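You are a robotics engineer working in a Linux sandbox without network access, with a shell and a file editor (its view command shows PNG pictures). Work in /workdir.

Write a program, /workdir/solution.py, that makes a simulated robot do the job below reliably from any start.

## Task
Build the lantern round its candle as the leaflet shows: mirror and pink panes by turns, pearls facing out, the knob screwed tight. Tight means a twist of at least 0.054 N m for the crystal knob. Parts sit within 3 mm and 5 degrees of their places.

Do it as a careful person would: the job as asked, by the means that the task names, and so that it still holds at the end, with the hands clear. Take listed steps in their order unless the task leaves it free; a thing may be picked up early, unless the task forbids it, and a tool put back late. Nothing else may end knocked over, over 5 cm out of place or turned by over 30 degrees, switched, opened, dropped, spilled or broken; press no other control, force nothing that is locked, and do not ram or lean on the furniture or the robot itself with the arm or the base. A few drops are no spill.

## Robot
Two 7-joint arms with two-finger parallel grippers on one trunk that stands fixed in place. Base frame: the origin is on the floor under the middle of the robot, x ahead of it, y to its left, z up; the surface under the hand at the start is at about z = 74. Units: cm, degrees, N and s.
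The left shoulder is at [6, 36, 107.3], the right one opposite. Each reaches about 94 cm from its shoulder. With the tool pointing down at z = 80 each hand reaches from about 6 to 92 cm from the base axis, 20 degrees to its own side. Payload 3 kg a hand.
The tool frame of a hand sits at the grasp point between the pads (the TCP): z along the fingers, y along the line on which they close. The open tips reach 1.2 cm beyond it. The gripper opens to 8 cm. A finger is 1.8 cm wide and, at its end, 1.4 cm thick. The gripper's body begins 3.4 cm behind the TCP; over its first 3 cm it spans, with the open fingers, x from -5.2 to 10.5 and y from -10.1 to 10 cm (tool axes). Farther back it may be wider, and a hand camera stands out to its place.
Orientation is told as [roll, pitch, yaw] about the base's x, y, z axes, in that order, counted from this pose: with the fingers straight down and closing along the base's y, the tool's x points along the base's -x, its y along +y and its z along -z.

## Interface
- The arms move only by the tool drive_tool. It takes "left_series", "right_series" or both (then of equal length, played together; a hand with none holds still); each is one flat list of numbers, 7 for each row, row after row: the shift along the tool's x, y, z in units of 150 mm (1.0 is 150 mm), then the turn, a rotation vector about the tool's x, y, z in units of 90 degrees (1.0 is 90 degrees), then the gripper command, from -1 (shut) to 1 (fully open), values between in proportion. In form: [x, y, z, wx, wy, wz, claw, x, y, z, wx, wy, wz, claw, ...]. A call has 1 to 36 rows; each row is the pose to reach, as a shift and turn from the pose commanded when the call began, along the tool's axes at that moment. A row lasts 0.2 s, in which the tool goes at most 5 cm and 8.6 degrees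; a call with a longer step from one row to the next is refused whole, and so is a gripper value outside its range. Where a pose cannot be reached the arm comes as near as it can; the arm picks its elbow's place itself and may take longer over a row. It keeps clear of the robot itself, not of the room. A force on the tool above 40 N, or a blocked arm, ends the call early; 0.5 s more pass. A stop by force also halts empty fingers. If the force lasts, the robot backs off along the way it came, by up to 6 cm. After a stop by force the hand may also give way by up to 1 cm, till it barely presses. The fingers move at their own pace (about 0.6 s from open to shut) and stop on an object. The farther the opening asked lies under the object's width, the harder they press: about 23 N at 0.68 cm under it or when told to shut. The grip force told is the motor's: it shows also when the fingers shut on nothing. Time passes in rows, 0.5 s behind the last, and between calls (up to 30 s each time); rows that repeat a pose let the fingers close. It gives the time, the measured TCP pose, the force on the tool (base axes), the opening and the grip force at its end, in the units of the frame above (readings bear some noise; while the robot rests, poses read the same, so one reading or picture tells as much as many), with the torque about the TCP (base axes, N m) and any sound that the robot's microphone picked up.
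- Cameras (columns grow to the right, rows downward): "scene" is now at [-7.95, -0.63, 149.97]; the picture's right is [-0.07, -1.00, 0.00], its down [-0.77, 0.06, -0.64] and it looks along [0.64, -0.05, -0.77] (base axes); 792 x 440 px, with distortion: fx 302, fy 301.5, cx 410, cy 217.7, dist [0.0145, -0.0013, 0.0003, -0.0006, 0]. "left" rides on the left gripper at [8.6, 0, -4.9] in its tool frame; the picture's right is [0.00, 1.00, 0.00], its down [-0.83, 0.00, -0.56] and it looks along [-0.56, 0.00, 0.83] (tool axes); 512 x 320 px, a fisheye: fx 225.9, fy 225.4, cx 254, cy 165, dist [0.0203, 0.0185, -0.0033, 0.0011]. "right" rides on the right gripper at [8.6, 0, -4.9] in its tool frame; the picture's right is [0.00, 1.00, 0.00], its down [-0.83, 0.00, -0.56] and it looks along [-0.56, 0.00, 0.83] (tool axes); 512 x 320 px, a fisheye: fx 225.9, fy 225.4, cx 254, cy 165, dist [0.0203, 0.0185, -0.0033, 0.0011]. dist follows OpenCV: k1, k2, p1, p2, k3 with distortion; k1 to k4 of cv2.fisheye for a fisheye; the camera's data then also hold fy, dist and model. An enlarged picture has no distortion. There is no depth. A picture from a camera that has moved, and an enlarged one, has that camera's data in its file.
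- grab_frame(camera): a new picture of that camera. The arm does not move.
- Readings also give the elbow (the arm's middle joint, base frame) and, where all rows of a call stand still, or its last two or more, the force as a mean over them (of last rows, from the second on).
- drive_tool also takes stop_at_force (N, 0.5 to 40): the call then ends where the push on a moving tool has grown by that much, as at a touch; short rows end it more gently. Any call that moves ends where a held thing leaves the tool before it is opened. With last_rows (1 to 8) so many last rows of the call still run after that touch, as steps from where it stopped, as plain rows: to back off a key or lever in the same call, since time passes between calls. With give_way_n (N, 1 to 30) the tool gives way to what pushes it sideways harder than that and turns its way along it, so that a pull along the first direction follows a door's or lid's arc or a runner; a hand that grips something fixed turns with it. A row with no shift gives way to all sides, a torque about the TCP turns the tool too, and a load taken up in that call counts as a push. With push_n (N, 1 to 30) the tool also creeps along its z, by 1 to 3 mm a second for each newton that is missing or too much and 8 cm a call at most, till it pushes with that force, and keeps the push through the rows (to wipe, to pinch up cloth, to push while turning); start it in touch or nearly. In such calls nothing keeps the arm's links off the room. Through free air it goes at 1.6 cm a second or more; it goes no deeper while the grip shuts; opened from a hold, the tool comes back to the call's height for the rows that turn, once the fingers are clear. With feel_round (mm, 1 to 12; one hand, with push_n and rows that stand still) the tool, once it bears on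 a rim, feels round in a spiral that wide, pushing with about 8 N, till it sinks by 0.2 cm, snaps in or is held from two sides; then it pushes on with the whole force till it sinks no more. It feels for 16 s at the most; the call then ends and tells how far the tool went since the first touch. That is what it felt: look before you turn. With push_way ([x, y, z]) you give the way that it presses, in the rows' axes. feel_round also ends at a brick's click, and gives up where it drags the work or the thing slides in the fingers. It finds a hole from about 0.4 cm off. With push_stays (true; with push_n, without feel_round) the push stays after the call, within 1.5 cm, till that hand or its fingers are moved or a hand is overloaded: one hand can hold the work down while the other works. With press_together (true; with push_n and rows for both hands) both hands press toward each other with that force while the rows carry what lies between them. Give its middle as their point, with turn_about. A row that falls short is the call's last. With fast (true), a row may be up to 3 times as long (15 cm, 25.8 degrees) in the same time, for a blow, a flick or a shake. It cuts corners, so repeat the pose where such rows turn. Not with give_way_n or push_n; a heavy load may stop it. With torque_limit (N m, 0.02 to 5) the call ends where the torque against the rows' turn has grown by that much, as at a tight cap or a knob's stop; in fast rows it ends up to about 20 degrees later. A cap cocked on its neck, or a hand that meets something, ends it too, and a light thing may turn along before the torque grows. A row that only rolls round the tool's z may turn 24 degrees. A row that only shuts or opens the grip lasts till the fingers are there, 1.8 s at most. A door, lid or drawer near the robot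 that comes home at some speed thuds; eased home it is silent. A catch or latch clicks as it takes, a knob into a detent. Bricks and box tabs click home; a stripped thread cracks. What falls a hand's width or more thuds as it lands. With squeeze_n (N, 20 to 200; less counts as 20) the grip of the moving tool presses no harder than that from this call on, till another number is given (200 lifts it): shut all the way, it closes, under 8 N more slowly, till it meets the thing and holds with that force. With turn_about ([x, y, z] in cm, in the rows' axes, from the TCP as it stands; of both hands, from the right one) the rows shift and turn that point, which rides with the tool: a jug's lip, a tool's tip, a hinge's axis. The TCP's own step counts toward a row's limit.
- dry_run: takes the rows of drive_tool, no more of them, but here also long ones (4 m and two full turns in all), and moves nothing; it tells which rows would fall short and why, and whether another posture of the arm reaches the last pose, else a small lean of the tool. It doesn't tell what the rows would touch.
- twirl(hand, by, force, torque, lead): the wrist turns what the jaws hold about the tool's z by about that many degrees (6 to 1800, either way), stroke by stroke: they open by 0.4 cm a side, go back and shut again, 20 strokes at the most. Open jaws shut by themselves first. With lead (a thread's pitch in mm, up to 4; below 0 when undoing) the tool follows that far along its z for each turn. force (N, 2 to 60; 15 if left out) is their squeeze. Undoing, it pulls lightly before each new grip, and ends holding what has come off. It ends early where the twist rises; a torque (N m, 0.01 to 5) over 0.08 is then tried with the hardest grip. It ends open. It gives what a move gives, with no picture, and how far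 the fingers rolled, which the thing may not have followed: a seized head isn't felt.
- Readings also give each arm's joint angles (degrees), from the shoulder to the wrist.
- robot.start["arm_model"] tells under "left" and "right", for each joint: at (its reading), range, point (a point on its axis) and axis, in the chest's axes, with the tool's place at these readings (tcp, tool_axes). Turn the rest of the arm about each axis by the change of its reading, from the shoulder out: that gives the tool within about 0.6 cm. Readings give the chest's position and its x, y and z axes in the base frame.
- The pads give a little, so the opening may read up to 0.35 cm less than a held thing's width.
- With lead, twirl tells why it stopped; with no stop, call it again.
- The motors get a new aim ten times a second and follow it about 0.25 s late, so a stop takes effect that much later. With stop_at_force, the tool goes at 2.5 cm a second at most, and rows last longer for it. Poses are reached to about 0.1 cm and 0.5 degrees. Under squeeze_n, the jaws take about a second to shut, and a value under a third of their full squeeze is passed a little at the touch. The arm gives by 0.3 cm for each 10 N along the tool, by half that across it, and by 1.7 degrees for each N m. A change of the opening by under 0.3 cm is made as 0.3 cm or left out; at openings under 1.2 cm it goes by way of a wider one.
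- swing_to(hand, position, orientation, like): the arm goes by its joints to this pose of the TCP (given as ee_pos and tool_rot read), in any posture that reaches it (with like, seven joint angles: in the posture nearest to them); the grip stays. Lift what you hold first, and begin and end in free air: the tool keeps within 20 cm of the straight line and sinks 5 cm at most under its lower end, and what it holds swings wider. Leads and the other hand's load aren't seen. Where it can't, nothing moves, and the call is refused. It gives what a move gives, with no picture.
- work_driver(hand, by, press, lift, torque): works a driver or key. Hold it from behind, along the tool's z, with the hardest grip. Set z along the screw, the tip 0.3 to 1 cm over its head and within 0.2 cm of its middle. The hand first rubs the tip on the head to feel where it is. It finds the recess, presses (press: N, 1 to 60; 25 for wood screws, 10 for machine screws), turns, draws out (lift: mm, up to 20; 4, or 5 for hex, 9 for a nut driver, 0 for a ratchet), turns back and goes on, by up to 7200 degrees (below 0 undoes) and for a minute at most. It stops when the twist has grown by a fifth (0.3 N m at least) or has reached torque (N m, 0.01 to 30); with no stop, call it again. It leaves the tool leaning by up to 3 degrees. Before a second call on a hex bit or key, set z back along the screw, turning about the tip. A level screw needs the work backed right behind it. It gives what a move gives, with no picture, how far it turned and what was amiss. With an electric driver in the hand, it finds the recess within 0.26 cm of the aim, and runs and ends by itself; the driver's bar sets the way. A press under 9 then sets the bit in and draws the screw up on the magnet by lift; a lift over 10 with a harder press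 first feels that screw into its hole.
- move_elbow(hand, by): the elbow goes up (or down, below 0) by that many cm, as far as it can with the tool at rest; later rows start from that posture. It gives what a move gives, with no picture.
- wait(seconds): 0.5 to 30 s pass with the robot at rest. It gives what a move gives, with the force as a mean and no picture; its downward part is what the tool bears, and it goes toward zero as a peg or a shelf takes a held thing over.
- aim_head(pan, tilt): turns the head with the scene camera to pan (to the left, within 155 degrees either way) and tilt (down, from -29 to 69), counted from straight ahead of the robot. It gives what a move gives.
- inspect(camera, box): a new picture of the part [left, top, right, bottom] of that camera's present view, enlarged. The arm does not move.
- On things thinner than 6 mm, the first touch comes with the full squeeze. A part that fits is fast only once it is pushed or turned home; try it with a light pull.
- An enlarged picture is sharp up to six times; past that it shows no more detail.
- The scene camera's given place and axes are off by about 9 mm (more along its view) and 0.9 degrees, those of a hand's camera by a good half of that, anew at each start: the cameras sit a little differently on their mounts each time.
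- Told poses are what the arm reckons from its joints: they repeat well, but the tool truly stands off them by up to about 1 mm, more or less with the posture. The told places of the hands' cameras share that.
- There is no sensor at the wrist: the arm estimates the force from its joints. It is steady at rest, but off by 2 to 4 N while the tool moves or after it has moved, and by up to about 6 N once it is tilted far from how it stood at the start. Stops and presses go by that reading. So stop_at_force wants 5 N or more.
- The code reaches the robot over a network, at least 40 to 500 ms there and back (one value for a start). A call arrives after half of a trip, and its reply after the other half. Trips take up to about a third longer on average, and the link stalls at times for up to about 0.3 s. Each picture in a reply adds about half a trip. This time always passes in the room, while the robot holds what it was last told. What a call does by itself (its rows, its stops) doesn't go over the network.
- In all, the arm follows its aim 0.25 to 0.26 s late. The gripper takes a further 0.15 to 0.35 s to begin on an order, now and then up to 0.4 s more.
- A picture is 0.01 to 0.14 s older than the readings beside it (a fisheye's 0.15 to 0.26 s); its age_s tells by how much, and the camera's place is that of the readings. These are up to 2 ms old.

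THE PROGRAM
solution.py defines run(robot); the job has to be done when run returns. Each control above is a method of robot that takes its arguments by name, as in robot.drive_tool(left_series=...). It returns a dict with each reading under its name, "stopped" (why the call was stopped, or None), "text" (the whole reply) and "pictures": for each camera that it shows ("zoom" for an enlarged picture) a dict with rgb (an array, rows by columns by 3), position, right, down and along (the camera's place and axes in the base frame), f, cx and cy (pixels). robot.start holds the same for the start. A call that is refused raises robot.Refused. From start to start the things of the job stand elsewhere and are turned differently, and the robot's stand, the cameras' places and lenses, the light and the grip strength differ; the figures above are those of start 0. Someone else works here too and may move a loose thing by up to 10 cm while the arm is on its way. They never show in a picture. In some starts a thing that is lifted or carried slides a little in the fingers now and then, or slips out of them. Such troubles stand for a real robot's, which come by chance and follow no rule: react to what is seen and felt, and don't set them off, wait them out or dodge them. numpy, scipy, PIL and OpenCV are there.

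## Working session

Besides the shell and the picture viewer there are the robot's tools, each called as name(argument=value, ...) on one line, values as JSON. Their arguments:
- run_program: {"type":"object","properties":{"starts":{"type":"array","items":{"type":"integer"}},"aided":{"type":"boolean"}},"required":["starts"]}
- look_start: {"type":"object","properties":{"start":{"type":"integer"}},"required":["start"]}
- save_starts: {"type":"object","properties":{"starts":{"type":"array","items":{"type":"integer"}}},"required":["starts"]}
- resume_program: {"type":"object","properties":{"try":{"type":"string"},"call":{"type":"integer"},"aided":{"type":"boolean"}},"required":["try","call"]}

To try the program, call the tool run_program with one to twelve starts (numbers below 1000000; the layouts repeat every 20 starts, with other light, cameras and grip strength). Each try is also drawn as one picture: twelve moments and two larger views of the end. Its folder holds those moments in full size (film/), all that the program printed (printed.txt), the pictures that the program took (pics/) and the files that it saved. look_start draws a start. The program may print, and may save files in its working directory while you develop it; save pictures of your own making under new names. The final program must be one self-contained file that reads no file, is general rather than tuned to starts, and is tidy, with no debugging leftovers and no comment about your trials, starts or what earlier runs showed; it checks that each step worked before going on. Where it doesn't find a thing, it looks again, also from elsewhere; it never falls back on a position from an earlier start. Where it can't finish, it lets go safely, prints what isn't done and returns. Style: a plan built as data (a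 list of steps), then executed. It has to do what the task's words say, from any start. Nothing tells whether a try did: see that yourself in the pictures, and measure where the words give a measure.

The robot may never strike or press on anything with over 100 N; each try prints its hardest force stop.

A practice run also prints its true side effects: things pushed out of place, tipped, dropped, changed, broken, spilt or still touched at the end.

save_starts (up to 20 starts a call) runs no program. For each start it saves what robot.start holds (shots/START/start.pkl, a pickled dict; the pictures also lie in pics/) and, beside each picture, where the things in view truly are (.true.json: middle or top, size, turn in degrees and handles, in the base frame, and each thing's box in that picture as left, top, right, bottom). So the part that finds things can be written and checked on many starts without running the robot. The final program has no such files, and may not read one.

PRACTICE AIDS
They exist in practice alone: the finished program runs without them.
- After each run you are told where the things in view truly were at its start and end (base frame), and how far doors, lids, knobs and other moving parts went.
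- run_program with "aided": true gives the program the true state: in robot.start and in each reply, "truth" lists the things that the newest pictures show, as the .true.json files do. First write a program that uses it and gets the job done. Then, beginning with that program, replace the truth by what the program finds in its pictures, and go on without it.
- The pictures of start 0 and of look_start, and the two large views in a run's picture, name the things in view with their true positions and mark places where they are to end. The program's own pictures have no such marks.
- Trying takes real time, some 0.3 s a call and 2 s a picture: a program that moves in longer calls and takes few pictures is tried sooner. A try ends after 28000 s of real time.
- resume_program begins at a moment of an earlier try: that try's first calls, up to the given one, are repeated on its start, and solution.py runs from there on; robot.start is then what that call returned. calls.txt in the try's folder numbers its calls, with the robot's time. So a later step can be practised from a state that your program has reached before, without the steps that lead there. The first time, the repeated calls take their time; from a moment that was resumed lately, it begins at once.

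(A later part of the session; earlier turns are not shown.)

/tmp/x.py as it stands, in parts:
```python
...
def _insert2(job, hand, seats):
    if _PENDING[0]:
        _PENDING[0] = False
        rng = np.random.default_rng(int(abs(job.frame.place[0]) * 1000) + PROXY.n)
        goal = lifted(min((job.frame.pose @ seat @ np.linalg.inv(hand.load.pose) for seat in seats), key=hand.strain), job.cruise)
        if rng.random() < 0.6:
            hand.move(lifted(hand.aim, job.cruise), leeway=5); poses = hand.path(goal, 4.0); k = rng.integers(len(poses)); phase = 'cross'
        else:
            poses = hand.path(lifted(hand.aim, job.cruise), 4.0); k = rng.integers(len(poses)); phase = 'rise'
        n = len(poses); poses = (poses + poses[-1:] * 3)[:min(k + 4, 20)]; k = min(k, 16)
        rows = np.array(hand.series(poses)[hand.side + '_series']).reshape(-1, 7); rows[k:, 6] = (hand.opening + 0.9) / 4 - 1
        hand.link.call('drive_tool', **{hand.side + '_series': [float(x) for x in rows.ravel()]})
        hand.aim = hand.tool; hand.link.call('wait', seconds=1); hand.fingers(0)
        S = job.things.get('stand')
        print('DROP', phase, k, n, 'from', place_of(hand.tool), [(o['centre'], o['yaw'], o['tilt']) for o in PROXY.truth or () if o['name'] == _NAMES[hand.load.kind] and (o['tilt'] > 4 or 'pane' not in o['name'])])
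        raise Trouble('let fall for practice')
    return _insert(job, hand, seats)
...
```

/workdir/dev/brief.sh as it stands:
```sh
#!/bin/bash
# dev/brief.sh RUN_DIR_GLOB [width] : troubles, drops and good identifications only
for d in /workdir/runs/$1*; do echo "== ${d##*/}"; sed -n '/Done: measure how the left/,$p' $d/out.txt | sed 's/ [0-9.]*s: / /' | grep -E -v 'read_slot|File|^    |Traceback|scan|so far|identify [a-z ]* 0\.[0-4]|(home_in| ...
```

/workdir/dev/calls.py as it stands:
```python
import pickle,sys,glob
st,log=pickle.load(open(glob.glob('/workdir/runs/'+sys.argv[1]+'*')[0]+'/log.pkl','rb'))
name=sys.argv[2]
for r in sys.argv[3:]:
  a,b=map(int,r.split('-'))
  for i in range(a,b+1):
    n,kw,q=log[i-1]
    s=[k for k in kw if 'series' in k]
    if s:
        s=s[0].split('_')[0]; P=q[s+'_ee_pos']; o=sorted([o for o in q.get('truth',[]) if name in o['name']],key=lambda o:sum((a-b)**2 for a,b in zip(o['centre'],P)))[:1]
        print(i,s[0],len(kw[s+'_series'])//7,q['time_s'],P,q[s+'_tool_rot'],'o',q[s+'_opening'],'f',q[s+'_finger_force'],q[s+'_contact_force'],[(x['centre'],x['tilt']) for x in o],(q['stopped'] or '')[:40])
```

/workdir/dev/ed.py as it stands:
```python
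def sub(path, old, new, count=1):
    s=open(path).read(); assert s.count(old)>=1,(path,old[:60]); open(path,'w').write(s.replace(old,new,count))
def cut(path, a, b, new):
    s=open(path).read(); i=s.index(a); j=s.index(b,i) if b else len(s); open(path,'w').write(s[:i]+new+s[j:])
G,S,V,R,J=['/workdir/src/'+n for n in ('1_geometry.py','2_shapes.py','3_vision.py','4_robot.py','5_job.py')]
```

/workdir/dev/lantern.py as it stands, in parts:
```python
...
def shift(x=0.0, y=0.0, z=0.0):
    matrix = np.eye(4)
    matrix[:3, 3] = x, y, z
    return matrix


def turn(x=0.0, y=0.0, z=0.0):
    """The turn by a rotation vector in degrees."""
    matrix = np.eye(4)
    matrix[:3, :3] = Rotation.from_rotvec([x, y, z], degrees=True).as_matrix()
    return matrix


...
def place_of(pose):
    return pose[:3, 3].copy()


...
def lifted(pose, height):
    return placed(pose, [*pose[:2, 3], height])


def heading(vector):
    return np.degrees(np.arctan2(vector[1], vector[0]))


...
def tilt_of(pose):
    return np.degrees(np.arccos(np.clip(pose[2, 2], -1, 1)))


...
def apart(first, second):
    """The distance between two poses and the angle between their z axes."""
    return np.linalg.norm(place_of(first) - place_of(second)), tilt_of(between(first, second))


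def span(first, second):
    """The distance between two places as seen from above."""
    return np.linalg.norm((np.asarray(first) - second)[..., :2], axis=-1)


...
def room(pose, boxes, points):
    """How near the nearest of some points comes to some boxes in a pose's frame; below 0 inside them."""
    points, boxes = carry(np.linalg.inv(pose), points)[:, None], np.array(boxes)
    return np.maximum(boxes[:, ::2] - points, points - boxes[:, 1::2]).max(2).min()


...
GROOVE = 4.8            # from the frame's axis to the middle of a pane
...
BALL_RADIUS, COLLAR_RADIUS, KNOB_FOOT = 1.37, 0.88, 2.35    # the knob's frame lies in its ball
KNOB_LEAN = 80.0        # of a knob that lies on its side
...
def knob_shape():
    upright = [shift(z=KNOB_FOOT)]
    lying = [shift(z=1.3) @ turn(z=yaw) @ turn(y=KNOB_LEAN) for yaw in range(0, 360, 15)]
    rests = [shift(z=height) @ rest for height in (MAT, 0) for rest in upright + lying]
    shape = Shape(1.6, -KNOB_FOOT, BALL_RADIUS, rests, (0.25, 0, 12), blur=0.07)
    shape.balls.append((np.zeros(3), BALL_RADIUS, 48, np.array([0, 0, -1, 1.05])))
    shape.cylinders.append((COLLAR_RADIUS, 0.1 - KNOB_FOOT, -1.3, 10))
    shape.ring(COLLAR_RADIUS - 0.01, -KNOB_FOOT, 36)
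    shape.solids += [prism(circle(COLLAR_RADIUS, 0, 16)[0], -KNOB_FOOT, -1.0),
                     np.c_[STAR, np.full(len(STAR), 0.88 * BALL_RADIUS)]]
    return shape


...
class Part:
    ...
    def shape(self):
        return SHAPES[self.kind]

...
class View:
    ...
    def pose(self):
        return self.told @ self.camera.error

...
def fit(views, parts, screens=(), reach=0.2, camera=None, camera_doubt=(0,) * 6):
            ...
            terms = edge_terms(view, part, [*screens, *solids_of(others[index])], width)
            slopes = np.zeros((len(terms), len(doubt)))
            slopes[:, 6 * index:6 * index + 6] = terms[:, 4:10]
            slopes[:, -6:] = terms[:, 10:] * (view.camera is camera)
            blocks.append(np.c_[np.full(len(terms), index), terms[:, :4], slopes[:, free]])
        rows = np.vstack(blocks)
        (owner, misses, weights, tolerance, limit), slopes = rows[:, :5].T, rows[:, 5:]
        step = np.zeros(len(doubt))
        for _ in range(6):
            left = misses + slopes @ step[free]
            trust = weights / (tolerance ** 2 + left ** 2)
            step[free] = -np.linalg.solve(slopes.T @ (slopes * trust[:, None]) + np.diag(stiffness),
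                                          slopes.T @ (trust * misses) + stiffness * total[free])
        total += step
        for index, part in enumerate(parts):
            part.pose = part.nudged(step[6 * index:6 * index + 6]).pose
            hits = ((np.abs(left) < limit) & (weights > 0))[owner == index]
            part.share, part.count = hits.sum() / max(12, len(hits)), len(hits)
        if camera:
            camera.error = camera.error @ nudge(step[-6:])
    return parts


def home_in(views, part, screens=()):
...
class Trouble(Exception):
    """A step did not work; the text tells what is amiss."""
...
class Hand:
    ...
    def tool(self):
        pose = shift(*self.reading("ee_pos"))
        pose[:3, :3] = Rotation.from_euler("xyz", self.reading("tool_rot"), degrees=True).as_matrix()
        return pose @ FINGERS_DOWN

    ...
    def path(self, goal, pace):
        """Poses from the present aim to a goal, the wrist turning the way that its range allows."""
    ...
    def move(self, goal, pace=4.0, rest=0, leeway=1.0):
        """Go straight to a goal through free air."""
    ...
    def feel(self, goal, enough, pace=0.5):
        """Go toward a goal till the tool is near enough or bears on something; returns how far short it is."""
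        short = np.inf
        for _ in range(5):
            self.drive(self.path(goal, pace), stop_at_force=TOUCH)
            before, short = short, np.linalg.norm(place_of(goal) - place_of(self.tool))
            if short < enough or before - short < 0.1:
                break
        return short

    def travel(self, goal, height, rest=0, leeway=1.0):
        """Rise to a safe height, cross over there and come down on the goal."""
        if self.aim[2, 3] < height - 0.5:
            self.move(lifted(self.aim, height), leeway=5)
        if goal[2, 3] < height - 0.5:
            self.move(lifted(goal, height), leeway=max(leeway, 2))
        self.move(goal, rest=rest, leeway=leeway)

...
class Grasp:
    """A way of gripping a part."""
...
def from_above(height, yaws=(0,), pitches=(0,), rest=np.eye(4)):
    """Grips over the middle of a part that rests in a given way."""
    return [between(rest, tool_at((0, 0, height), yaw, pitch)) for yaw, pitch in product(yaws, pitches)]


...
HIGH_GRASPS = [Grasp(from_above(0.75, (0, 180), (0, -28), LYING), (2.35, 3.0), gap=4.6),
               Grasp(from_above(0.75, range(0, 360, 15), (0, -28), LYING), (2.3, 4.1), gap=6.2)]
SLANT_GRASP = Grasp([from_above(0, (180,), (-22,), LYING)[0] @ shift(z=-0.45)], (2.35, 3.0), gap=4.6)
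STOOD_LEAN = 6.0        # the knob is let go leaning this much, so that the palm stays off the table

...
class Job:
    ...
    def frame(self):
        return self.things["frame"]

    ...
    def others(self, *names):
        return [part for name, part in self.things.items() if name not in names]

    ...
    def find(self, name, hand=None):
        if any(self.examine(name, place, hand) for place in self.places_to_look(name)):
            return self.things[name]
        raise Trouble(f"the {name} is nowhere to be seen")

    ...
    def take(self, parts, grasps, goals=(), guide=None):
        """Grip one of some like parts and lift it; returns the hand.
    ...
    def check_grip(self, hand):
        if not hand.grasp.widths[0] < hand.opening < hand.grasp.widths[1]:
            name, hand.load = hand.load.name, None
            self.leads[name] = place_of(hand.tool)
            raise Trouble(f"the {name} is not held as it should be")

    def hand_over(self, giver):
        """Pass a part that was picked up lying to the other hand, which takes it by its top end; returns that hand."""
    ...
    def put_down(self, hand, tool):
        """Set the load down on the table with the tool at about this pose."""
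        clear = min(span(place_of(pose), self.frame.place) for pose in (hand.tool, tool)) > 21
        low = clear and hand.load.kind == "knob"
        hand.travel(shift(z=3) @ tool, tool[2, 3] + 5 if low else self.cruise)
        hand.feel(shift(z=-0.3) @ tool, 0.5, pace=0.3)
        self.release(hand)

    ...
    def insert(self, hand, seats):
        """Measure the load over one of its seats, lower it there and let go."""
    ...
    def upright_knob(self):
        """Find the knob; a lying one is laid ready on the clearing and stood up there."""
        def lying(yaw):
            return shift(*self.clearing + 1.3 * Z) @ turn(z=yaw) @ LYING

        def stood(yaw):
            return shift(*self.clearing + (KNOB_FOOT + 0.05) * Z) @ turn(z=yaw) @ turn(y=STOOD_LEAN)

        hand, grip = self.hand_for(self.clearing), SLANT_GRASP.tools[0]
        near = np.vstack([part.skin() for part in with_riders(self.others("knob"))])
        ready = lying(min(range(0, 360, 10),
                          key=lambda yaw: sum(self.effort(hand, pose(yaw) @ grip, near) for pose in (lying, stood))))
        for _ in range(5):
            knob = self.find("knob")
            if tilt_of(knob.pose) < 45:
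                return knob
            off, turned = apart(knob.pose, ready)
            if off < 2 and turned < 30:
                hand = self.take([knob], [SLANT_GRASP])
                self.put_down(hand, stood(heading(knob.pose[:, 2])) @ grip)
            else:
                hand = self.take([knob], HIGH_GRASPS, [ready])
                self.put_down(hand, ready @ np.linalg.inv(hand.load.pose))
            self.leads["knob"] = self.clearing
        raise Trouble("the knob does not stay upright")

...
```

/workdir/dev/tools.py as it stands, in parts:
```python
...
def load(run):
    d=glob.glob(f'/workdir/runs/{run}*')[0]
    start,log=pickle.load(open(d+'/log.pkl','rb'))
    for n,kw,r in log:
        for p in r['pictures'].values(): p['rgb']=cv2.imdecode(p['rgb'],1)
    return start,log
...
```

```bash
cd /workdir && python3 - <<'E'
import sys; sys.path.insert(0,'dev')
from ed import *
sub(G,'points - boxes[:, 1::2]).max(2).min()','points - boxes[:, 1::2]).max(2).min(initial=np.inf)')
sub('dev/x_drop.py',"        n = len(poses); poses =","        if hand.load.kind == 'candle':\n            hand.move(lifted(hand.aim, job.cruise), leeway=5); poses = hand.path(goal, 4.0); k = 0; phase = 'early'\n        n = len(poses); poses =")
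sub('dev/x_drop.py',"if rng.random() < 0.6:","if rng.random() < 0.75:")
E
cat src/*.py > dev/lantern.py; timeout 500 python3 dev/plan.py 2>&1 | tail -20 | cut -c1-200 | head -8
cat dev/trace.py dev/x_drop.py > /tmp/x.py; cat >> /tmp/x.py <<'E'
DROP = ('candle', 'on the stud')
PLAN = PLAN[:4] + PLAN[10:12]
E
./build.sh dev /tmp/x.py
```

```text
0 1.0s 7: r0  51/ 26 -21 -> r0   9/ 26 -21
1 1.0s 1: l0  35/161 -10 -> l0 145/ 19 -10
2 0.9s 
3 0.9s 
4 1.1s 
5 1.0s 
6 0.9s 
7 1.0s 
1770 solution.py
```

run_program(starts=[94,95,96,97,98,99,100,101], aided=true)

```text
start 94: the program ran to its end; ended at 666 s after 354 calls; force stops 0; side effects: ml knob is still touched; picture: runs/022_start94/film.png
truly, at the start (base frame, cm): lantern frame middle [67.8, -8.9, 79.0], turned 12.0 degrees; pillar candle middle [56.7, -29.8, 79.3], turned -81.0 degrees; mirror pane middle [69.7, 23.0, 79.9], turned -92.0 degrees; pink pane middle [69.3, 15.1, 79.9], turned -92.0 degrees; mirror pane middle [63.7, 23.3, 79.9], turned -92.0 degrees; pink pane middle [63.3, 15.3, 79.9], turned -92.0 degrees; mirror pane middle [57.7, 23.5, 79.9], turned -92.0 degrees; pink pane middle [57.3, 15.5, 79.9], turned -92.0 degrees; lantern roof middle [70.3, -35.3, 78.8], turned 174.0 degrees; crystal knob middle [58.1, -38.7, 76.8], turned -81.0 degrees; pane stand middle [63.7, 19.3, 75.3], turned -92.0 degrees; roof stand middle [64.7, -32.6, 74.9], turned -81.0 degrees
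truly, at the end (base frame, cm): lantern frame middle [67.8, -8.9, 79.0], turned 12.0 degrees; pillar candle middle [67.8, -8.8, 79.5], turned -63.0 degrees; mirror pane middle [69.7, 23.0, 79.9], turned -92.0 degrees; pink pane middle [69.3, 15.1, 79.9], turned -92.0 degrees; mirror pane middle [63.7, 23.3, 79.9], turned -92.0 degrees; pink pane middle [63.3, 15.3, 79.9], turned -92.0 degrees; mirror pane middle [57.7, 23.5, 79.9], turned -92.0 degrees; pink pane middle [57.3, 15.5, 79.9], turned -92.0 degrees; lantern roof middle [67.8, -8.9, 85.2], turned -168.0 degrees; crystal knob middle [61.0, -29.5, 79.8], turned -74.0 degrees; roof stand middle [64.7, -32.6, 74.9], turned -81.0 degrees

start 95: the program ran to its end; ended at 698 s after 472 calls; force stops 0; side effects: ml knob is still touched; picture: runs/022_start95/film.png
truly, at the start (base frame, cm): lantern frame middle [50.4, -3.0, 79.0], turned -57.0 degrees; pillar candle middle [43.8, -21.6, 79.3], turned -84.0 degrees; mirror pane middle [56.6, 24.1, 79.9], turned -115.0 degrees; pink pane middle [53.3, 16.8, 79.9], turned -115.0 degrees; mirror pane middle [51.1, 26.6, 79.9], turned -115.0 degrees; pink pane middle [47.8, 19.3, 79.9], turned -115.0 degrees; mirror pane middle [45.7, 29.1, 79.9], turned -115.0 degrees; pink pane middle [42.4, 21.8, 79.9], turned -115.0 degrees; lantern roof middle [55.7, -30.0, 78.8], turned -99.0 degrees; crystal knob middle [44.3, -32.4, 76.2], turned 73.0 degrees; pane stand middle [49.6, 22.9, 75.3], turned -115.0 degrees; roof stand middle [50.8, -29.2, 74.9], turned -99.0 degrees; lantern leaflet middle [80.0, 30.1, 87.3], turned -85.0 degrees
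truly, at the end (base frame, cm): lantern frame middle [50.4, -3.0, 79.0], turned -57.0 degrees; pillar candle middle [50.4, -3.0, 79.5], turned -95.0 degrees; mirror pane middle [56.6, 24.1, 79.9], turned -115.0 degrees; pink pane middle [53.3, 16.8, 79.9], turned -115.0 degrees; mirror pane middle [51.1, 26.6, 79.9], turned -115.0 degrees; pink pane middle [47.8, 19.3, 79.9], turned -115.0 degrees; mirror pane middle [45.7, 29.1, 79.9], turned -115.0 degrees; pink pane middle [42.4, 21.8, 79.9], turned -115.0 degrees; lantern roof middle [50.4, -3.1, 85.2], turned -117.0 degrees; crystal knob middle [44.0, -21.7, 79.8], turned 62.0 degrees; roof stand middle [50.8, -29.2, 74.9], turned -99.0 degrees; pane stand middle [49.6, 22.9, 75.3], turned -115.0 degrees

start 96: the program ran to its end; ended at 819 s after 474 calls; force stops 0; side effects: ml knob is still touched; picture: runs/022_start96/film.png
truly, at the start (base frame, cm): lantern frame middle [72.4, -2.7, 79.0], turned -17.0 degrees; pillar candle middle [55.8, -25.2, 79.3], turned -86.0 degrees; mirror pane middle [68.5, 24.1, 79.9], turned -95.0 degrees; pink pane middle [67.7, 16.1, 79.9], turned -95.0 degrees; mirror pane middle [62.5, 24.6, 79.9], turned -95.0 degrees; pink pane middle [61.8, 16.7, 79.9], turned -95.0 degrees; mirror pane middle [56.6, 25.2, 79.9], turned -95.0 degrees; pink pane middle [55.8, 17.2, 79.9], turned -95.0 degrees; lantern roof middle [68.4, -31.3, 78.8], turned 31.0 degrees; crystal knob middle [56.4, -34.2, 76.8], turned -86.0 degrees; roof stand middle [63.6, -28.7, 74.9], turned -86.0 degrees; pane stand middle [62.3, 20.6, 75.3], turned -95.0 degrees
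truly, at the end (base frame, cm): lantern frame middle [72.4, -2.7, 79.0], turned -17.0 degrees; pillar candle middle [72.4, -2.8, 79.5], turned -89.0 degrees; mirror pane middle [68.5, 24.1, 79.9], turned -95.0 degrees; pink pane middle [67.7, 16.1, 79.9], turned -95.0 degrees; mirror pane middle [62.5, 24.6, 79.9], turned -95.0 degrees; pink pane middle [61.8, 16.7, 79.9], turned -95.0 degrees; mirror pane middle [56.6, 25.2, 79.9], turned -95.0 degrees; pink pane middle [55.8, 17.2, 79.9], turned -95.0 degrees; lantern roof middle [72.4, -2.7, 85.2], turned 43.0 degrees; crystal knob middle [55.7, -25.2, 79.8], turned -103.0 degrees; roof stand middle [63.6, -28.7, 74.9], turned -86.0 degrees

start 97: the program ran to its end; ended at 1091 s after 688 calls; force stops 0; side effects: ml candle on the floor; picture: runs/022_start97/film.png
truly, at the start (base frame, cm): lantern frame middle [55.2, -3.4, 79.0], turned -174.0 degrees; pillar candle middle [47.2, -25.0, 79.3], turned -82.0 degrees; mirror pane middle [60.4, 22.3, 79.9], turned -104.0 degrees; pink pane middle [58.5, 14.5, 79.9], turned -104.0 degrees; mirror pane middle [54.6, 23.7, 79.9], turned -104.0 degrees; pink pane middle [52.6, 15.9, 79.9], turned -104.0 degrees; mirror pane middle [48.7, 25.2, 79.9], turned -104.0 degrees; pink pane middle [46.8, 17.4, 79.9], turned -104.0 degrees; lantern roof middle [62.6, -19.0, 78.6], turned 105.0 degrees; crystal knob middle [50.8, -32.4, 76.2], turned -177.0 degrees; pane stand middle [53.8, 19.8, 75.3], turned -104.0 degrees; roof stand middle [55.2, -27.9, 74.9], turned -82.0 degrees; lantern leaflet middle [85.3, 31.1, 87.3], turned -105.0 degrees
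truly, at the end (base frame, cm): lantern frame middle [55.2, -3.4, 79.0], turned -174.0 degrees; pillar candle middle [55.0, -7.8, 2.2], turned 160.0 degrees; mirror pane middle [60.4, 22.3, 79.9], turned -104.0 degrees; pink pane middle [58.5, 14.5, 79.9], turned -104.0 degrees; mirror pane middle [54.6, 23.7, 79.9], turned -104.0 degrees; pink pane middle [52.6, 15.9, 79.9], turned -104.0 degrees; mirror pane middle [48.7, 25.2, 79.9], turned -104.0 degrees; pink pane middle [46.8, 17.4, 79.9], turned -104.0 degrees; lantern roof middle [55.2, -3.4, 85.2], turned 66.0 degrees; crystal knob middle [47.8, -39.2, 75.8], turned -150.0 degrees; roof stand middle [55.2, -27.9, 74.9], turned -83.0 degrees

start 98: the program ran to its end; ended at 871 s after 453 calls; force stops 0; side effects: ml knob is still touched; picture: runs/022_start98/film.png
truly, at the start (base frame, cm): lantern frame middle [61.7, -2.4, 79.0], turned 68.0 degrees; pillar candle middle [50.5, -22.1, 79.3], turned -80.0 degrees; mirror pane middle [63.3, 26.0, 79.9], turned -96.0 degrees; pink pane middle [62.5, 18.1, 79.9], turned -96.0 degrees; mirror pane middle [57.3, 26.6, 79.9], turned -96.0 degrees; pink pane middle [56.5, 18.7, 79.9], turned -96.0 degrees; mirror pane middle [51.3, 27.2, 79.9], turned -96.0 degrees; pink pane middle [50.5, 19.2, 79.9], turned -96.0 degrees; lantern roof middle [66.7, -27.9, 78.8], turned -108.0 degrees; crystal knob middle [53.7, -31.3, 76.2], turned -142.0 degrees; pane stand middle [57.1, 22.6, 75.3], turned -96.0 degrees; roof stand middle [58.6, -24.8, 74.9], turned -80.0 degrees; lantern leaflet middle [88.7, 26.3, 87.3], turned -93.0 degrees
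truly, at the end (base frame, cm): lantern frame middle [61.7, -2.4, 79.0], turned 68.0 degrees; pillar candle middle [61.7, -2.4, 79.5], turned -48.0 degrees; mirror pane middle [63.3, 26.0, 79.9], turned -96.0 degrees; pink pane middle [62.5, 18.1, 79.9], turned -96.0 degrees; mirror pane middle [57.3, 26.6, 79.9], turned -96.0 degrees; pink pane middle [56.5, 18.7, 79.9], turned -96.0 degrees; mirror pane middle [51.3, 27.2, 79.9], turned -96.0 degrees; pink pane middle [50.5, 19.2, 79.9], turned -96.0 degrees; lantern roof middle [61.7, -2.4, 85.2], turned -112.0 degrees; crystal knob middle [50.7, -22.1, 79.8], turned 140.0 degrees; roof stand middle [58.6, -24.8, 74.9], turned -80.0 degrees

start 99: the program ran to its end; ended at 687 s after 452 calls; force stops 0; side effects: ml knob is still touched; picture: runs/022_start99/film.png
truly, at the start (base frame, cm): lantern frame middle [65.2, 7.9, 79.0], turned -48.0 degrees; pillar candle middle [53.4, -20.5, 79.3], turned 172.0 degrees; mirror pane middle [65.3, 33.7, 79.9], turned -78.0 degrees; pink pane middle [66.9, 25.9, 79.9], turned -78.0 degrees; mirror pane middle [59.4, 32.5, 79.9], turned -78.0 degrees; pink pane middle [61.0, 24.7, 79.9], turned -78.0 degrees; mirror pane middle [53.5, 31.3, 79.9], turned -78.0 degrees; pink pane middle [55.1, 23.5, 79.9], turned -78.0 degrees; lantern roof middle [68.3, -17.0, 78.7], turned 90.0 degrees; crystal knob middle [52.7, -27.8, 76.2], turned -88.0 degrees; roof stand middle [60.2, -24.0, 74.9], turned -75.0 degrees; pane stand middle [60.4, 28.6, 75.3], turned -78.0 degrees
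truly, at the end (base frame, cm): lantern frame middle [65.2, 7.9, 79.0], turned -48.0 degrees; pillar candle middle [65.2, 7.9, 79.5], turned -160.0 degrees; mirror pane middle [65.3, 33.7, 79.9], turned -78.0 degrees; pink pane middle [66.9, 25.9, 79.9], turned -78.0 degrees; mirror pane middle [59.4, 32.5, 79.9], turned -78.0 degrees; pink pane middle [61.0, 24.7, 79.9], turned -78.0 degrees; mirror pane middle [53.5, 31.3, 79.9], turned -78.0 degrees; pink pane middle [55.1, 23.5, 79.9], turned -78.0 degrees; lantern roof middle [65.2, 8.0, 85.2], turned 72.0 degrees; crystal knob middle [57.3, -10.3, 78.8], turned 23.0 degrees; roof stand middle [60.2, -24.0, 74.9], turned -75.0 degrees; pane stand middle [60.4, 28.6, 75.3], turned -78.0 degrees

start 100: the program ran to its end; ended at 781 s after 533 calls; force stops 0; side effects: none; picture: runs/022_start100/film.png
truly, at the start (base frame, cm): lantern frame middle [57.9, -9.0, 79.0], turned -22.0 degrees; pillar candle middle [43.4, -28.9, 79.3], turned -86.0 degrees; mirror pane middle [53.5, 18.3, 79.9], turned -112.0 degrees; pink pane middle [50.5, 10.9, 79.9], turned -112.0 degrees; mirror pane middle [48.0, 20.6, 79.9], turned -112.0 degrees; pink pane middle [44.9, 13.2, 79.9], turned -112.0 degrees; mirror pane middle [42.4, 22.9, 79.9], turned -112.0 degrees; pink pane middle [39.4, 15.5, 79.9], turned -112.0 degrees; lantern roof middle [57.1, -26.7, 78.8], turned -14.0 degrees; crystal knob middle [43.5, -40.8, 76.2], turned 44.0 degrees; pane stand middle [46.6, 16.8, 75.3], turned -112.0 degrees; roof stand middle [51.2, -32.3, 74.9], turned -86.0 degrees; lantern leaflet middle [85.4, 15.9, 87.3], turned -77.0 degrees
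truly, at the end (base frame, cm): lantern frame middle [57.9, -9.0, 79.0], turned -22.0 degrees; pillar candle middle [57.9, -9.0, 79.5], turned -40.0 degrees; mirror pane middle [53.5, 18.3, 79.9], turned -112.0 degrees; pink pane middle [50.5, 10.9, 79.9], turned -112.0 degrees; mirror pane middle [48.0, 20.6, 79.9], turned -112.0 degrees; pink pane middle [44.9, 13.2, 79.9], turned -112.0 degrees; mirror pane middle [42.4, 22.9, 79.9], turned -112.0 degrees; pink pane middle [39.4, 15.5, 79.9], turned -112.0 degrees; lantern roof middle [57.8, -9.1, 85.2], turned 38.0 degrees; crystal knob middle [57.8, -9.1, 90.7], turned 16.0 degrees; roof stand middle [51.2, -32.4, 74.9], turned -86.0 degrees

start 101: the program ran to its end; ended at 737 s after 469 calls; force stops 1, the hardest at 48 N; side effects: ml candle on the floor; picture: runs/022_start101/film.png
truly, at the start (base frame, cm): lantern frame middle [61.2, -2.4, 79.0], turned 3.0 degrees; pillar candle middle [50.3, -23.0, 79.3], turned -91.0 degrees; mirror pane middle [60.1, 21.5, 79.9], turned -95.0 degrees; pink pane middle [59.4, 13.5, 79.9], turned -95.0 degrees; mirror pane middle [54.1, 22.0, 79.9], turned -95.0 degrees; pink pane middle [53.4, 14.0, 79.9], turned -95.0 degrees; mirror pane middle [48.1, 22.5, 79.9], turned -95.0 degrees; pink pane middle [47.4, 14.5, 79.9], turned -95.0 degrees; lantern roof middle [61.2, -20.5, 78.8], turned -96.0 degrees; crystal knob middle [48.8, -32.4, 76.2], turned -64.0 degrees; pane stand middle [53.9, 18.0, 75.3], turned -95.0 degrees; roof stand middle [57.8, -27.1, 74.9], turned -91.0 degrees
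truly, at the end (base frame, cm): lantern frame middle [51.1, -32.8, 79.0], turned 48.0 degrees; pillar candle middle [85.0, 90.5, 2.3], turned -147.0 degrees; mirror pane middle [60.1, 21.5, 79.9], turned -95.0 degrees; pink pane middle [59.4, 13.5, 79.9], turned -95.0 degrees; mirror pane middle [54.1, 22.0, 79.9], turned -95.0 degrees; pink pane middle [53.4, 14.0, 79.9], turned -95.0 degrees; mirror pane middle [48.1, 22.5, 79.9], turned -95.0 degrees; pink pane middle [47.4, 14.5, 79.9], turned -95.0 degrees; lantern roof middle [51.1, -32.9, 85.2], turned -72.0 degrees; crystal knob middle [79.6, 30.2, 75.2], turned 12.0 degrees; roof stand middle [59.0, -45.8, 74.9], turned -59.0 degrees
```

```bash
cd /workdir; tail -22 runs/022_start94/out.txt | cut -c1-170; dev/brief.sh 022_start101 200 | grep -v "fit_pair\|home_in .* 0.[89]"
```

```text
    if not _perform2(job, replace(step, tries=3)):
           ~~~~~~~~~^^^^^^^^^^^^^^^^^^^^^^^^^^^^^
  File "solution.py", line 1725, in perform
    return _perform(job, step)
  File "solution.py", line 1624, in perform
    step.action(job, *step.arguments)
    ~~~~~~~~~~~^^^^^^^^^^^^^^^^^^^^^^
  File "solution.py", line 1525, in fit_knob
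    self.build_in("knob", seats, lambda goals: self.take([self.upright_knob()], [KNOB_GRASP], goals))
    ~~~~~~~~~~~~~^^^^^^^^^^^^^^^^^^^^^^^^^^^^^^^^^^^^^^^^^^^^^^^^^^^^^^^^^^^^^^^^^^^^^^^^^^^^^^^^^^^^
  File "solution.py", line 1370, in build_in
    self.insert(hand if hand.load.kind == kind else self.hand_over(hand), seats)
    ~~~~~~~~~~~^^^^^^^^^^^^^^^^^^^^^^^^^^^^^^^^^^^^^^^^^^^^^^^^^^^^^^^^^^^^^^^^^
  File "solution.py", line 1720, in _insert2
    return _insert(job, hand, seats)
  File "solution.py", line 1325, in insert
    base = self.base_for(kind)
  File "solution.py", line 1301, in base_for
    return next(part for part in self.frame.cargo() if part.kind == "roof") if kind == "knob" else self.frame
           ~~~~^^^^^^^^^^^^^^^^^^^^^^^^^^^^^^^^^^^^^^^^^^^^^^^^^^^^^^^^^^^^
StopIteration

== 022_start101
   [68] identify candle 1.00/226 e -0.05 0.03 0.15 yaw 0.0 tilt 0.0/0
DROP early 0 6 from [57.52 -9.17 98.  ] [([52.9, -12.7, 76.3], -1.0, 90)]
  C: let fall for practice
   [108] identify f.candle 0.97/219 e -0.11 0.08 -0.08 yaw 0.0 tilt 91.0/90
   [121] identify roof 0.84/444 e -0.11 0.00 0.09 yaw -0.1 tilt 0.1/0
  C: no hand can get at the f.candle
FAILED C
Done: C
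   [135] identify roof 0.87/441 e -0.14 0.01 0.10 yaw 0.1 tilt 0.1/0
   [141] feel right x1 short 0.11 (enough 0.30) at [ 61.13 -20.41  81.46] t 213.9
   [163] home_in roof 0.36/428 e -0.14 -0.18 0.78 yaw 0.1 tilt 3.3/0
  put the roof on: the roof does not show in its place
  put the roof on: the roof is nowhere to be seen
  put the roof on: the roof is nowhere to be seen
FAILED put the roof on
Done: put the roof on
   [314] identify knob 0.95/175 e -0.12 0.05 0.16 yaw 0.0 tilt 80.0/80
   [326] feel right x1 short 0.37 (enough 0.50) at [ 50.23 -22.96  77.19] t 498.0
   [342] identify knob 0.96/161 e -0.04 0.06 0.10 yaw 1.2 tilt 80.0/80
   [354] feel right x1 short 0.42 (enough 0.50) at [ 50.61 -23.1   77.9 ] t 547.2
   [369] identify knob 0.95/134 e -0.10 0.07 0.13 yaw 0.0 tilt 0.0/0
DROP cross 4 6 from [61.09 -2.33 97.89] [([79.7, 30.1, 75.2], 12.0, 80)]
  set the knob on the stud: let fall for practice
   [396] identify knob 0.58/162 e -18.04 -18.66 0.96 yaw -105.8 tilt 80.0/80
   [422] identify knob 0.97/163 e -0.06 0.05 0.08 yaw -86.3 tilt 80.0/80
   [433] feel left x5 short 1.72 (enough 0.30) at [79.48 30.63 77.83] t 675.1
  set the knob on the stud: the fingers met something at the knob
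   [448] identify knob 0.97/162 e -0.03 0.06 -0.01 yaw -86.6 tilt 80.0/80
   [455] feel left x1 short 0.10 (enough 0.30) at [79.51 30.53 75.95] t 709.6
   [460] stopped: stopped in row 1 (left hand): the force on the tool passed its limit at 48 N (the readings are from after the stop); the commanded pose is now the measured one
  set the knob on the stud: the left hand did not get to [ 50. -23.  80.]: stopped in row 1 (left hand): the force on the tool passed its limit at 48 N (the readings are from after the stop); the comm
FAILED set the knob on the stud
   [464] feel left x1 short 0.33 (enough 0.50) at [79.48 30.65 76.06] t 727.9
Done: set the knob on the stud
```

View /workdir/runs/022_start101/film.png

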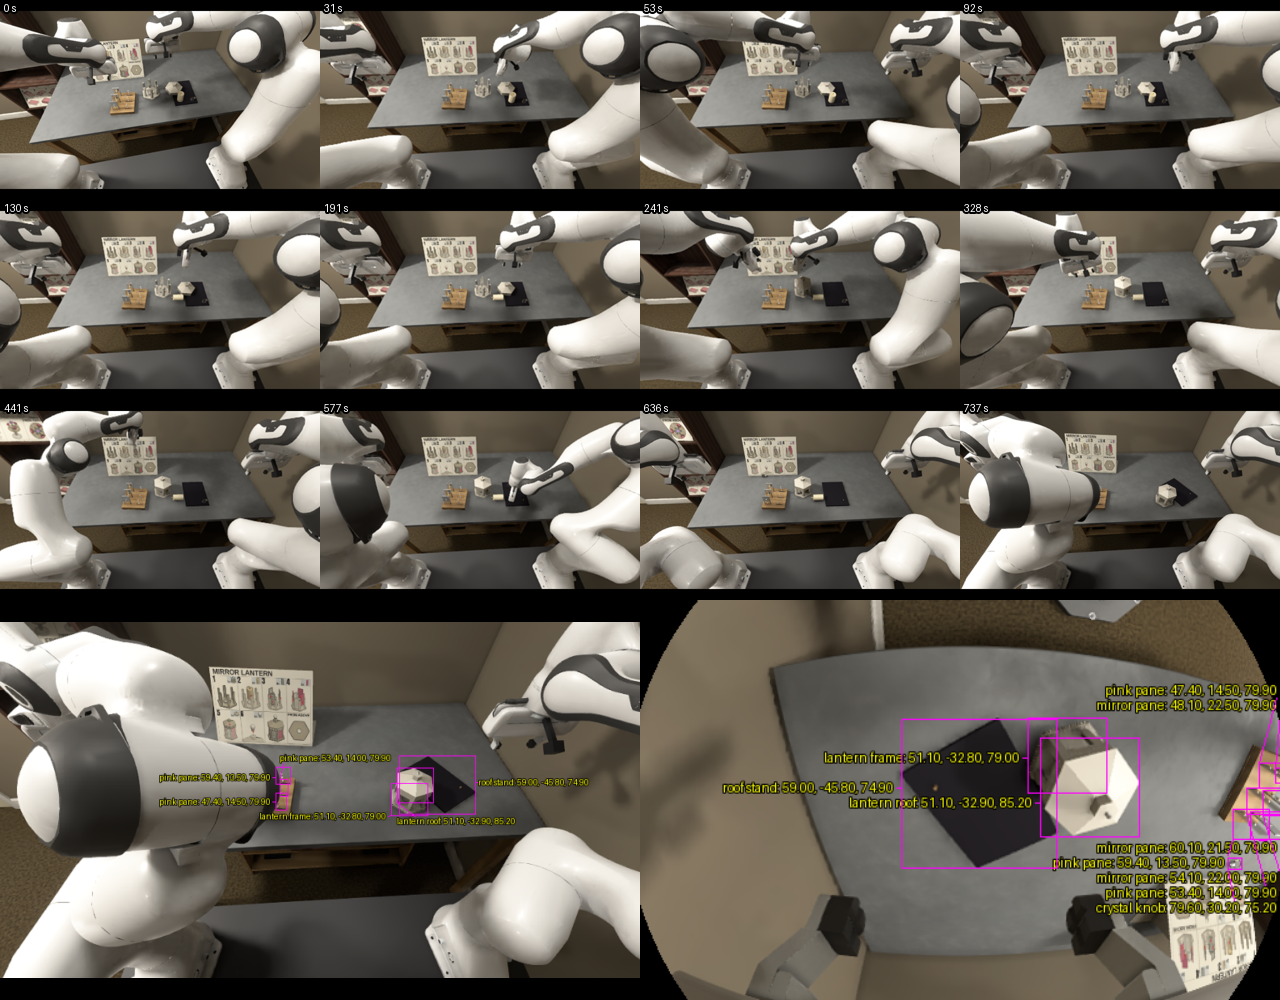

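```bash
cd /workdir && for s in 94 95 96 97 98 99 100; do dev/brief.sh 022_start$s 170 | grep -v "fit_pair\|home_in .* 0.[89]\|roof\|^Done: C\|identify candle [01].[90]\|feel right x1 short 0.[0-5]\|StopIt\|let fall\|^$"; done
```

```text
== 022_start94
DROP early 0 6 from [ 64.09 -15.84  98.08] [([58.9, -25.3, 79.3], -75.0, 0)]
   [319] identify knob 0.93/130 e 0.06 0.08 0.23 yaw 0.0 tilt 0.0/0
DROP cross 1 8 from [ 64.25 -20.02  98.09] [([61.0, -29.5, 76.8], -74.0, 0)]
   [345] identify knob 0.92/130 e 0.08 0.02 0.19 yaw 0.0 tilt 0.0/0
== 022_start95
DROP early 0 5 from [49.08 -6.75 98.2 ] [([45.4, -17.2, 78.3], -83.0, 0)]
   [326] identify knob 0.94/161 e -0.03 -0.13 0.29 yaw 1.2 tilt 80.0/80
   [339] feel right x2 short 0.64 (enough 0.50) at [ 43.84 -21.55  77.53] t 485.9
   [355] identify knob 0.92/161 e -0.06 -0.08 0.31 yaw 0.9 tilt 80.0/80
   [368] feel right x2 short 0.52 (enough 0.50) at [ 44.19 -21.72  78.07] t 534.2
   [384] identify knob 0.94/131 e 0.03 -0.17 0.20 yaw 0.0 tilt 0.0/0
DROP cross 2 5 from [50.4  -3.25 98.23] [([53.9, -18.1, 75.2], 66.0, 80)]
   [410] identify knob 0.95/163 e -0.02 -0.11 0.24 yaw -87.5 tilt 80.0/80
   [437] identify knob 0.97/161 e 0.04 -0.05 0.14 yaw -85.9 tilt 80.0/80
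   [464] identify knob 0.95/130 e 0.01 -0.13 0.20 yaw 0.0 tilt 0.0/0
== 022_start96
DROP early 0 7 from [ 65.25 -12.37  98.17] [([60.0, -10.6, 76.3], -178.0, 90)]
   [106] identify f.candle 0.98/244 e -0.02 0.14 -0.00 yaw 0.0 tilt 90.6/90
   [122] home_in f.candle 1.00/111 e -0.06 0.18 0.00 yaw 0.0 tilt 90.4/90
   [156] feel left x1 short 0.49 (enough 0.60) at [72.47 -2.81 81.44] t 271.7
   [358] identify knob 0.92/133 e -0.01 0.05 0.24 yaw 0.0 tilt 0.0/0
DROP cross 6 9 from [72.41 -2.69 98.2 ] [([73.9, -24.1, 76.2], 81.0, 80)]
   [391] identify knob 0.83/46 e -6.05 17.63 -0.65 yaw 99.0 tilt 0.0/80
   [411] identify knob 0.91/163 e 0.04 0.01 0.06 yaw -103.5 tilt 80.0/80
   [438] identify knob 0.96/174 e -0.02 -0.04 0.21 yaw -103.1 tilt 80.0/80
   [443] home_in knob 1.00/55 e 0.10 -0.21 0.21 yaw -106.8 tilt 80.0/80
   [466] identify knob 0.97/132 e -0.00 0.01 0.12 yaw 0.0 tilt 0.0/0
== 022_start97
DROP early 0 6 from [ 52.47 -10.47  98.09] [([55.0, -7.8, 2.2], 160.0, 90)]
  C: the candle is nowhere to be seen
   [278] identify f.candle 0.51/255 e -8.83 25.65 73.35 yaw 0.0 tilt 93.6/90
  C: the candle is nowhere to be seen
FAILED C
   [482] identify knob 0.94/177 e -0.11 0.13 0.24 yaw 0.6 tilt 80.0/80
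   [512] identify knob 0.93/162 e 0.02 0.17 0.03 yaw 0.4 tilt 80.0/80
   [539] identify knob 0.96/131 e -0.04 0.09 0.24 yaw 0.0 tilt 0.0/0
DROP cross 4 6 from [55.16 -3.25 98.11] [([47.8, -39.2, 75.8], -150.0, 180)]
   [592] identify knob 0.56/177 e -16.66 26.44 -0.29 yaw 15.1 tilt 80.0/180
   [617] identify knob 0.53/175 e 0.16 54.34 -0.17 yaw 46.3 tilt 80.0/180
  set the knob on the stud: the knob is nowhere to be seen
  set the knob on the stud: the knob is nowhere to be seen
FAILED set the knob on the stud
Done: set the knob on the stud
== 022_start98
DROP early 0 6 from [57.91 -8.96 98.13] [([52.6, -10.8, 76.3], 10.0, 90)]
   [107] identify f.candle 0.97/243 e -0.08 -0.01 0.06 yaw 0.0 tilt 90.8/90
   [139] home_in candle 0.79/200 e 0.02 -0.07 0.18 yaw 0.0 tilt 55.3/55
   [157] feel left x1 short 0.50 (enough 0.60) at [61.81 -2.49 81.3 ] t 309.0
   [364] identify knob 0.96/187 e -0.07 -0.06 0.19 yaw -0.5 tilt 80.0/80
   [368] home_in knob 1.00/93 e -0.06 -0.09 0.19 yaw 0.2 tilt 80.0/80
   [391] identify knob 0.97/173 e -0.05 -0.13 0.23 yaw 0.2 tilt 80.0/80
   [420] identify knob 0.91/130 e -0.04 -0.07 0.35 yaw 0.0 tilt 0.0/0
DROP rise 4 5 from [ 50.1  -22.37  98.16] [([50.8, -22.1, 76.8], 140.0, 0)]
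   [445] identify knob 0.94/128 e -0.10 -0.05 0.25 yaw 0.0 tilt 0.0/0
== 022_start99
DROP early 0 8 from [59.27 -6.18 98.07] [([53.2, -7.3, 76.3], -165.0, 90)]
   [108] identify f.candle 0.97/243 e -0.19 0.10 0.01 yaw 0.0 tilt 91.0/90
   [125] home_in f.candle 1.00/111 e -0.17 0.13 0.02 yaw 0.0 tilt 90.5/90
   [140] home_in candle 0.70/207 e -0.06 0.15 0.19 yaw 0.0 tilt 54.9/55
   [158] feel left x1 short 0.53 (enough 0.60) at [65.23  7.85 81.48] t 242.5
   [360] identify knob 0.87/173 e -0.16 0.12 0.24 yaw 0.6 tilt 80.0/80
   [388] identify knob 0.97/161 e -0.13 0.03 0.18 yaw 0.4 tilt 80.0/80
   [401] feel right x2 short 0.56 (enough 0.50) at [ 53.65 -20.31  78.04] t 611.0
   [417] identify knob 0.94/132 e -0.18 0.07 0.26 yaw 0.0 tilt 0.0/0
DROP cross 1 8 from [60.59 -2.6  98.04] [([57.5, -10.3, 75.8], 23.0, 0)]
   [443] identify knob 0.89/132 e -0.18 0.03 0.25 yaw 0.0 tilt 0.0/0
== 022_start100
   [324] identify knob 0.98/161 e -0.07 -0.13 0.30 yaw 1.2 tilt 80.0/80
   [352] identify knob 0.99/160 e 0.02 -0.06 0.17 yaw 0.7 tilt 80.0/80
   [379] identify knob 0.91/129 e 0.05 -0.05 0.26 yaw 0.0 tilt 0.0/0
DROP cross 6 7 from [57.84 -9.09 98.08] [([57.8, -9.1, 90.7], 16.0, 0)]
   [415] identify knob 0.83/53 e -0.83 4.98 -15.57 yaw 0.0 tilt 80.0/0
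  set the knob on the stud: the knob is nowhere to be seen
   [483] identify knob 0.85/54 e -0.64 5.43 -14.48 yaw 0.0 tilt 80.0/0
  set the knob on the stud: the knob is nowhere to be seen
FAILED set the knob on the stud
Done: set the knob on the stud
```

```bash
cd /workdir && python3 - <<'E'
import sys; sys.path.insert(0,'dev')
from ed import *
sub(J,'''        clear = min(span(place_of(pose), self.frame.place) for pose in (hand.tool, tool)) > 21
        low = clear and hand.load.kind == "knob"
        hand.travel(shift(z=3) @ tool, tool[2, 3] + 5 if low else self.cruise)
''','''        way = np.linspace(place_of(hand.tool), place_of(tool), 20)
        free = all(span(way, thing.place).min() > thing.shape.radius + 14 for thing in self.others())
        hand.travel(shift(z=3) @ tool, tool[2, 3] + 5 if free and hand.load.kind == "knob" else self.cruise)
''')
sub(J,'''            self.leads[name] = place_of(hand.tool)
''','''            self.leads[name] = place_of(hand.tool)
            if span(self.leads[name], self.frame.place) < GROOVE + 1:       # it may have fallen onto its seat
                self.fitter = hand
''')
sub(J,'''STOOD_LEAN = 6.0 ''','''HEAD_GRASP = Grasp(from_above(0.1, (180,), rest=turn(y=180)), (2.35, 3.0), gap=4.6, period=15)
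STOOD_LEAN = 6.0 ''')
cut(J,'''        for _ in range(5):
            knob = self.find("knob")''','''        raise Trouble("the knob does not stay upright")''','''        for _ in range(6):
            knob = self.find("knob")
            if tilt_of(knob.pose) < 45:
                return knob
            off, turned = apart(knob.pose, ready)
            if off < 2 and turned < 30:
                grasps, goal = [SLANT_GRASP], stood(heading(knob.pose[:, 2]))
            elif tilt_of(knob.pose) < 135:
                grasps, goal = HIGH_GRASPS, ready
            else:       # it stands on its head, and is let go aslant so that it tips over
                grasps, goal = [HEAD_GRASP], ready @ turn(y=155 - KNOB_LEAN)
            hand = self.take([knob], grasps, [goal])
            self.put_down(hand, goal @ np.linalg.inv(hand.load.pose))
            self.leads["knob"] = self.clearing
''')
sub(S,'''    upright = [shift(z=KNOB_FOOT)]
''','''    standing = [shift(z=KNOB_FOOT), shift(z=1.3) @ turn(y=180)]
''')
sub(S,'for rest in upright + lying]','for rest in standing + lying]')
E
cat src/*.py > dev/lantern.py; cat dev/replay.py
```

```text
"""Replay stored vision calls with the present code: python3 dev/replay.py RUNPREFIX fn[,fn] [kind]"""
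import sys,os; sys.path.insert(0,'/workdir/dev')
from tools import *
import lantern, collections
from multiprocessing import Pool
pre,fns=sys.argv[1].split(','),sys.argv[2].split(','); kinds=sys.argv[3].split(',') if len(sys.argv)>3 else None
def one(d):
    T=Trace(os.path.basename(d)); out=[]
    for f,n,a,r in T.items:
        if f not in fns: continue
        kind=a[1] if f=='identify' else a[2]['kind'] if f=='fit_pair' else a[1]['kind']
        if kinds and not any(k in kind for k in kinds): continue
        args=T.make(a); tr=T.truth(n)
        if f=='home_in' and kind=='knob' and tilt_of(args[1].pose)>45 and d.split('/')[-1][:3]=='014': args=(args[0],args[1].loosened(1.5,(0,0,12)),args[2])
        res=getattr(lantern,f)(*args)
        if f=='fit_pair':
            ea,ep=(err(p,tr) for p in res)
            if ea is None or ep is None: continue
            e=ep[0]-ea[0]; p=res[1]
        else:
            p=res; ep=err(p,tr)
            if ep is None: continue
            e=ep[0]
        out.append(((f,kind),(p.share,np.hypot(*e[:2]),abs(e[2]),abs(ep[2]-ep[3])),f'{os.path.basename(d).replace("_start","/")}:{n}'))
    return out
with Pool(2) as P: R=sum(P.map(one,sorted(d for p in pre for d in glob.glob(f'/workdir/runs/{p}*') if os.path.exists(d+'/trace.pkl'))),[])
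S=collections.defaultdict(list)
for k,v,w in R: S[k].append((v,w))
for k,v in sorted(S.items()):
    A=np.array([r[0] for r in v]); w=lambda i,s:v[int(np.argmax(s*A[:,i]))][1]
    print(f'{" ".join(k):22s} n{len(v):3d} share {A[:,0].min():.2f} ({w(0,-1)}) xy {np.median(A[:,1]):.2f}/{A[:,1].max():.2f} ({w(1,1)}) z {np.median(A[:,2]):.2f}/{A[:,2].max():.2f} ({w(2,1)}) n>0.6: {(A[:,2]>.6).sum()} tilt {np.median(A[:,3]):.1f}/{A[:,3].max():.1f}')
```

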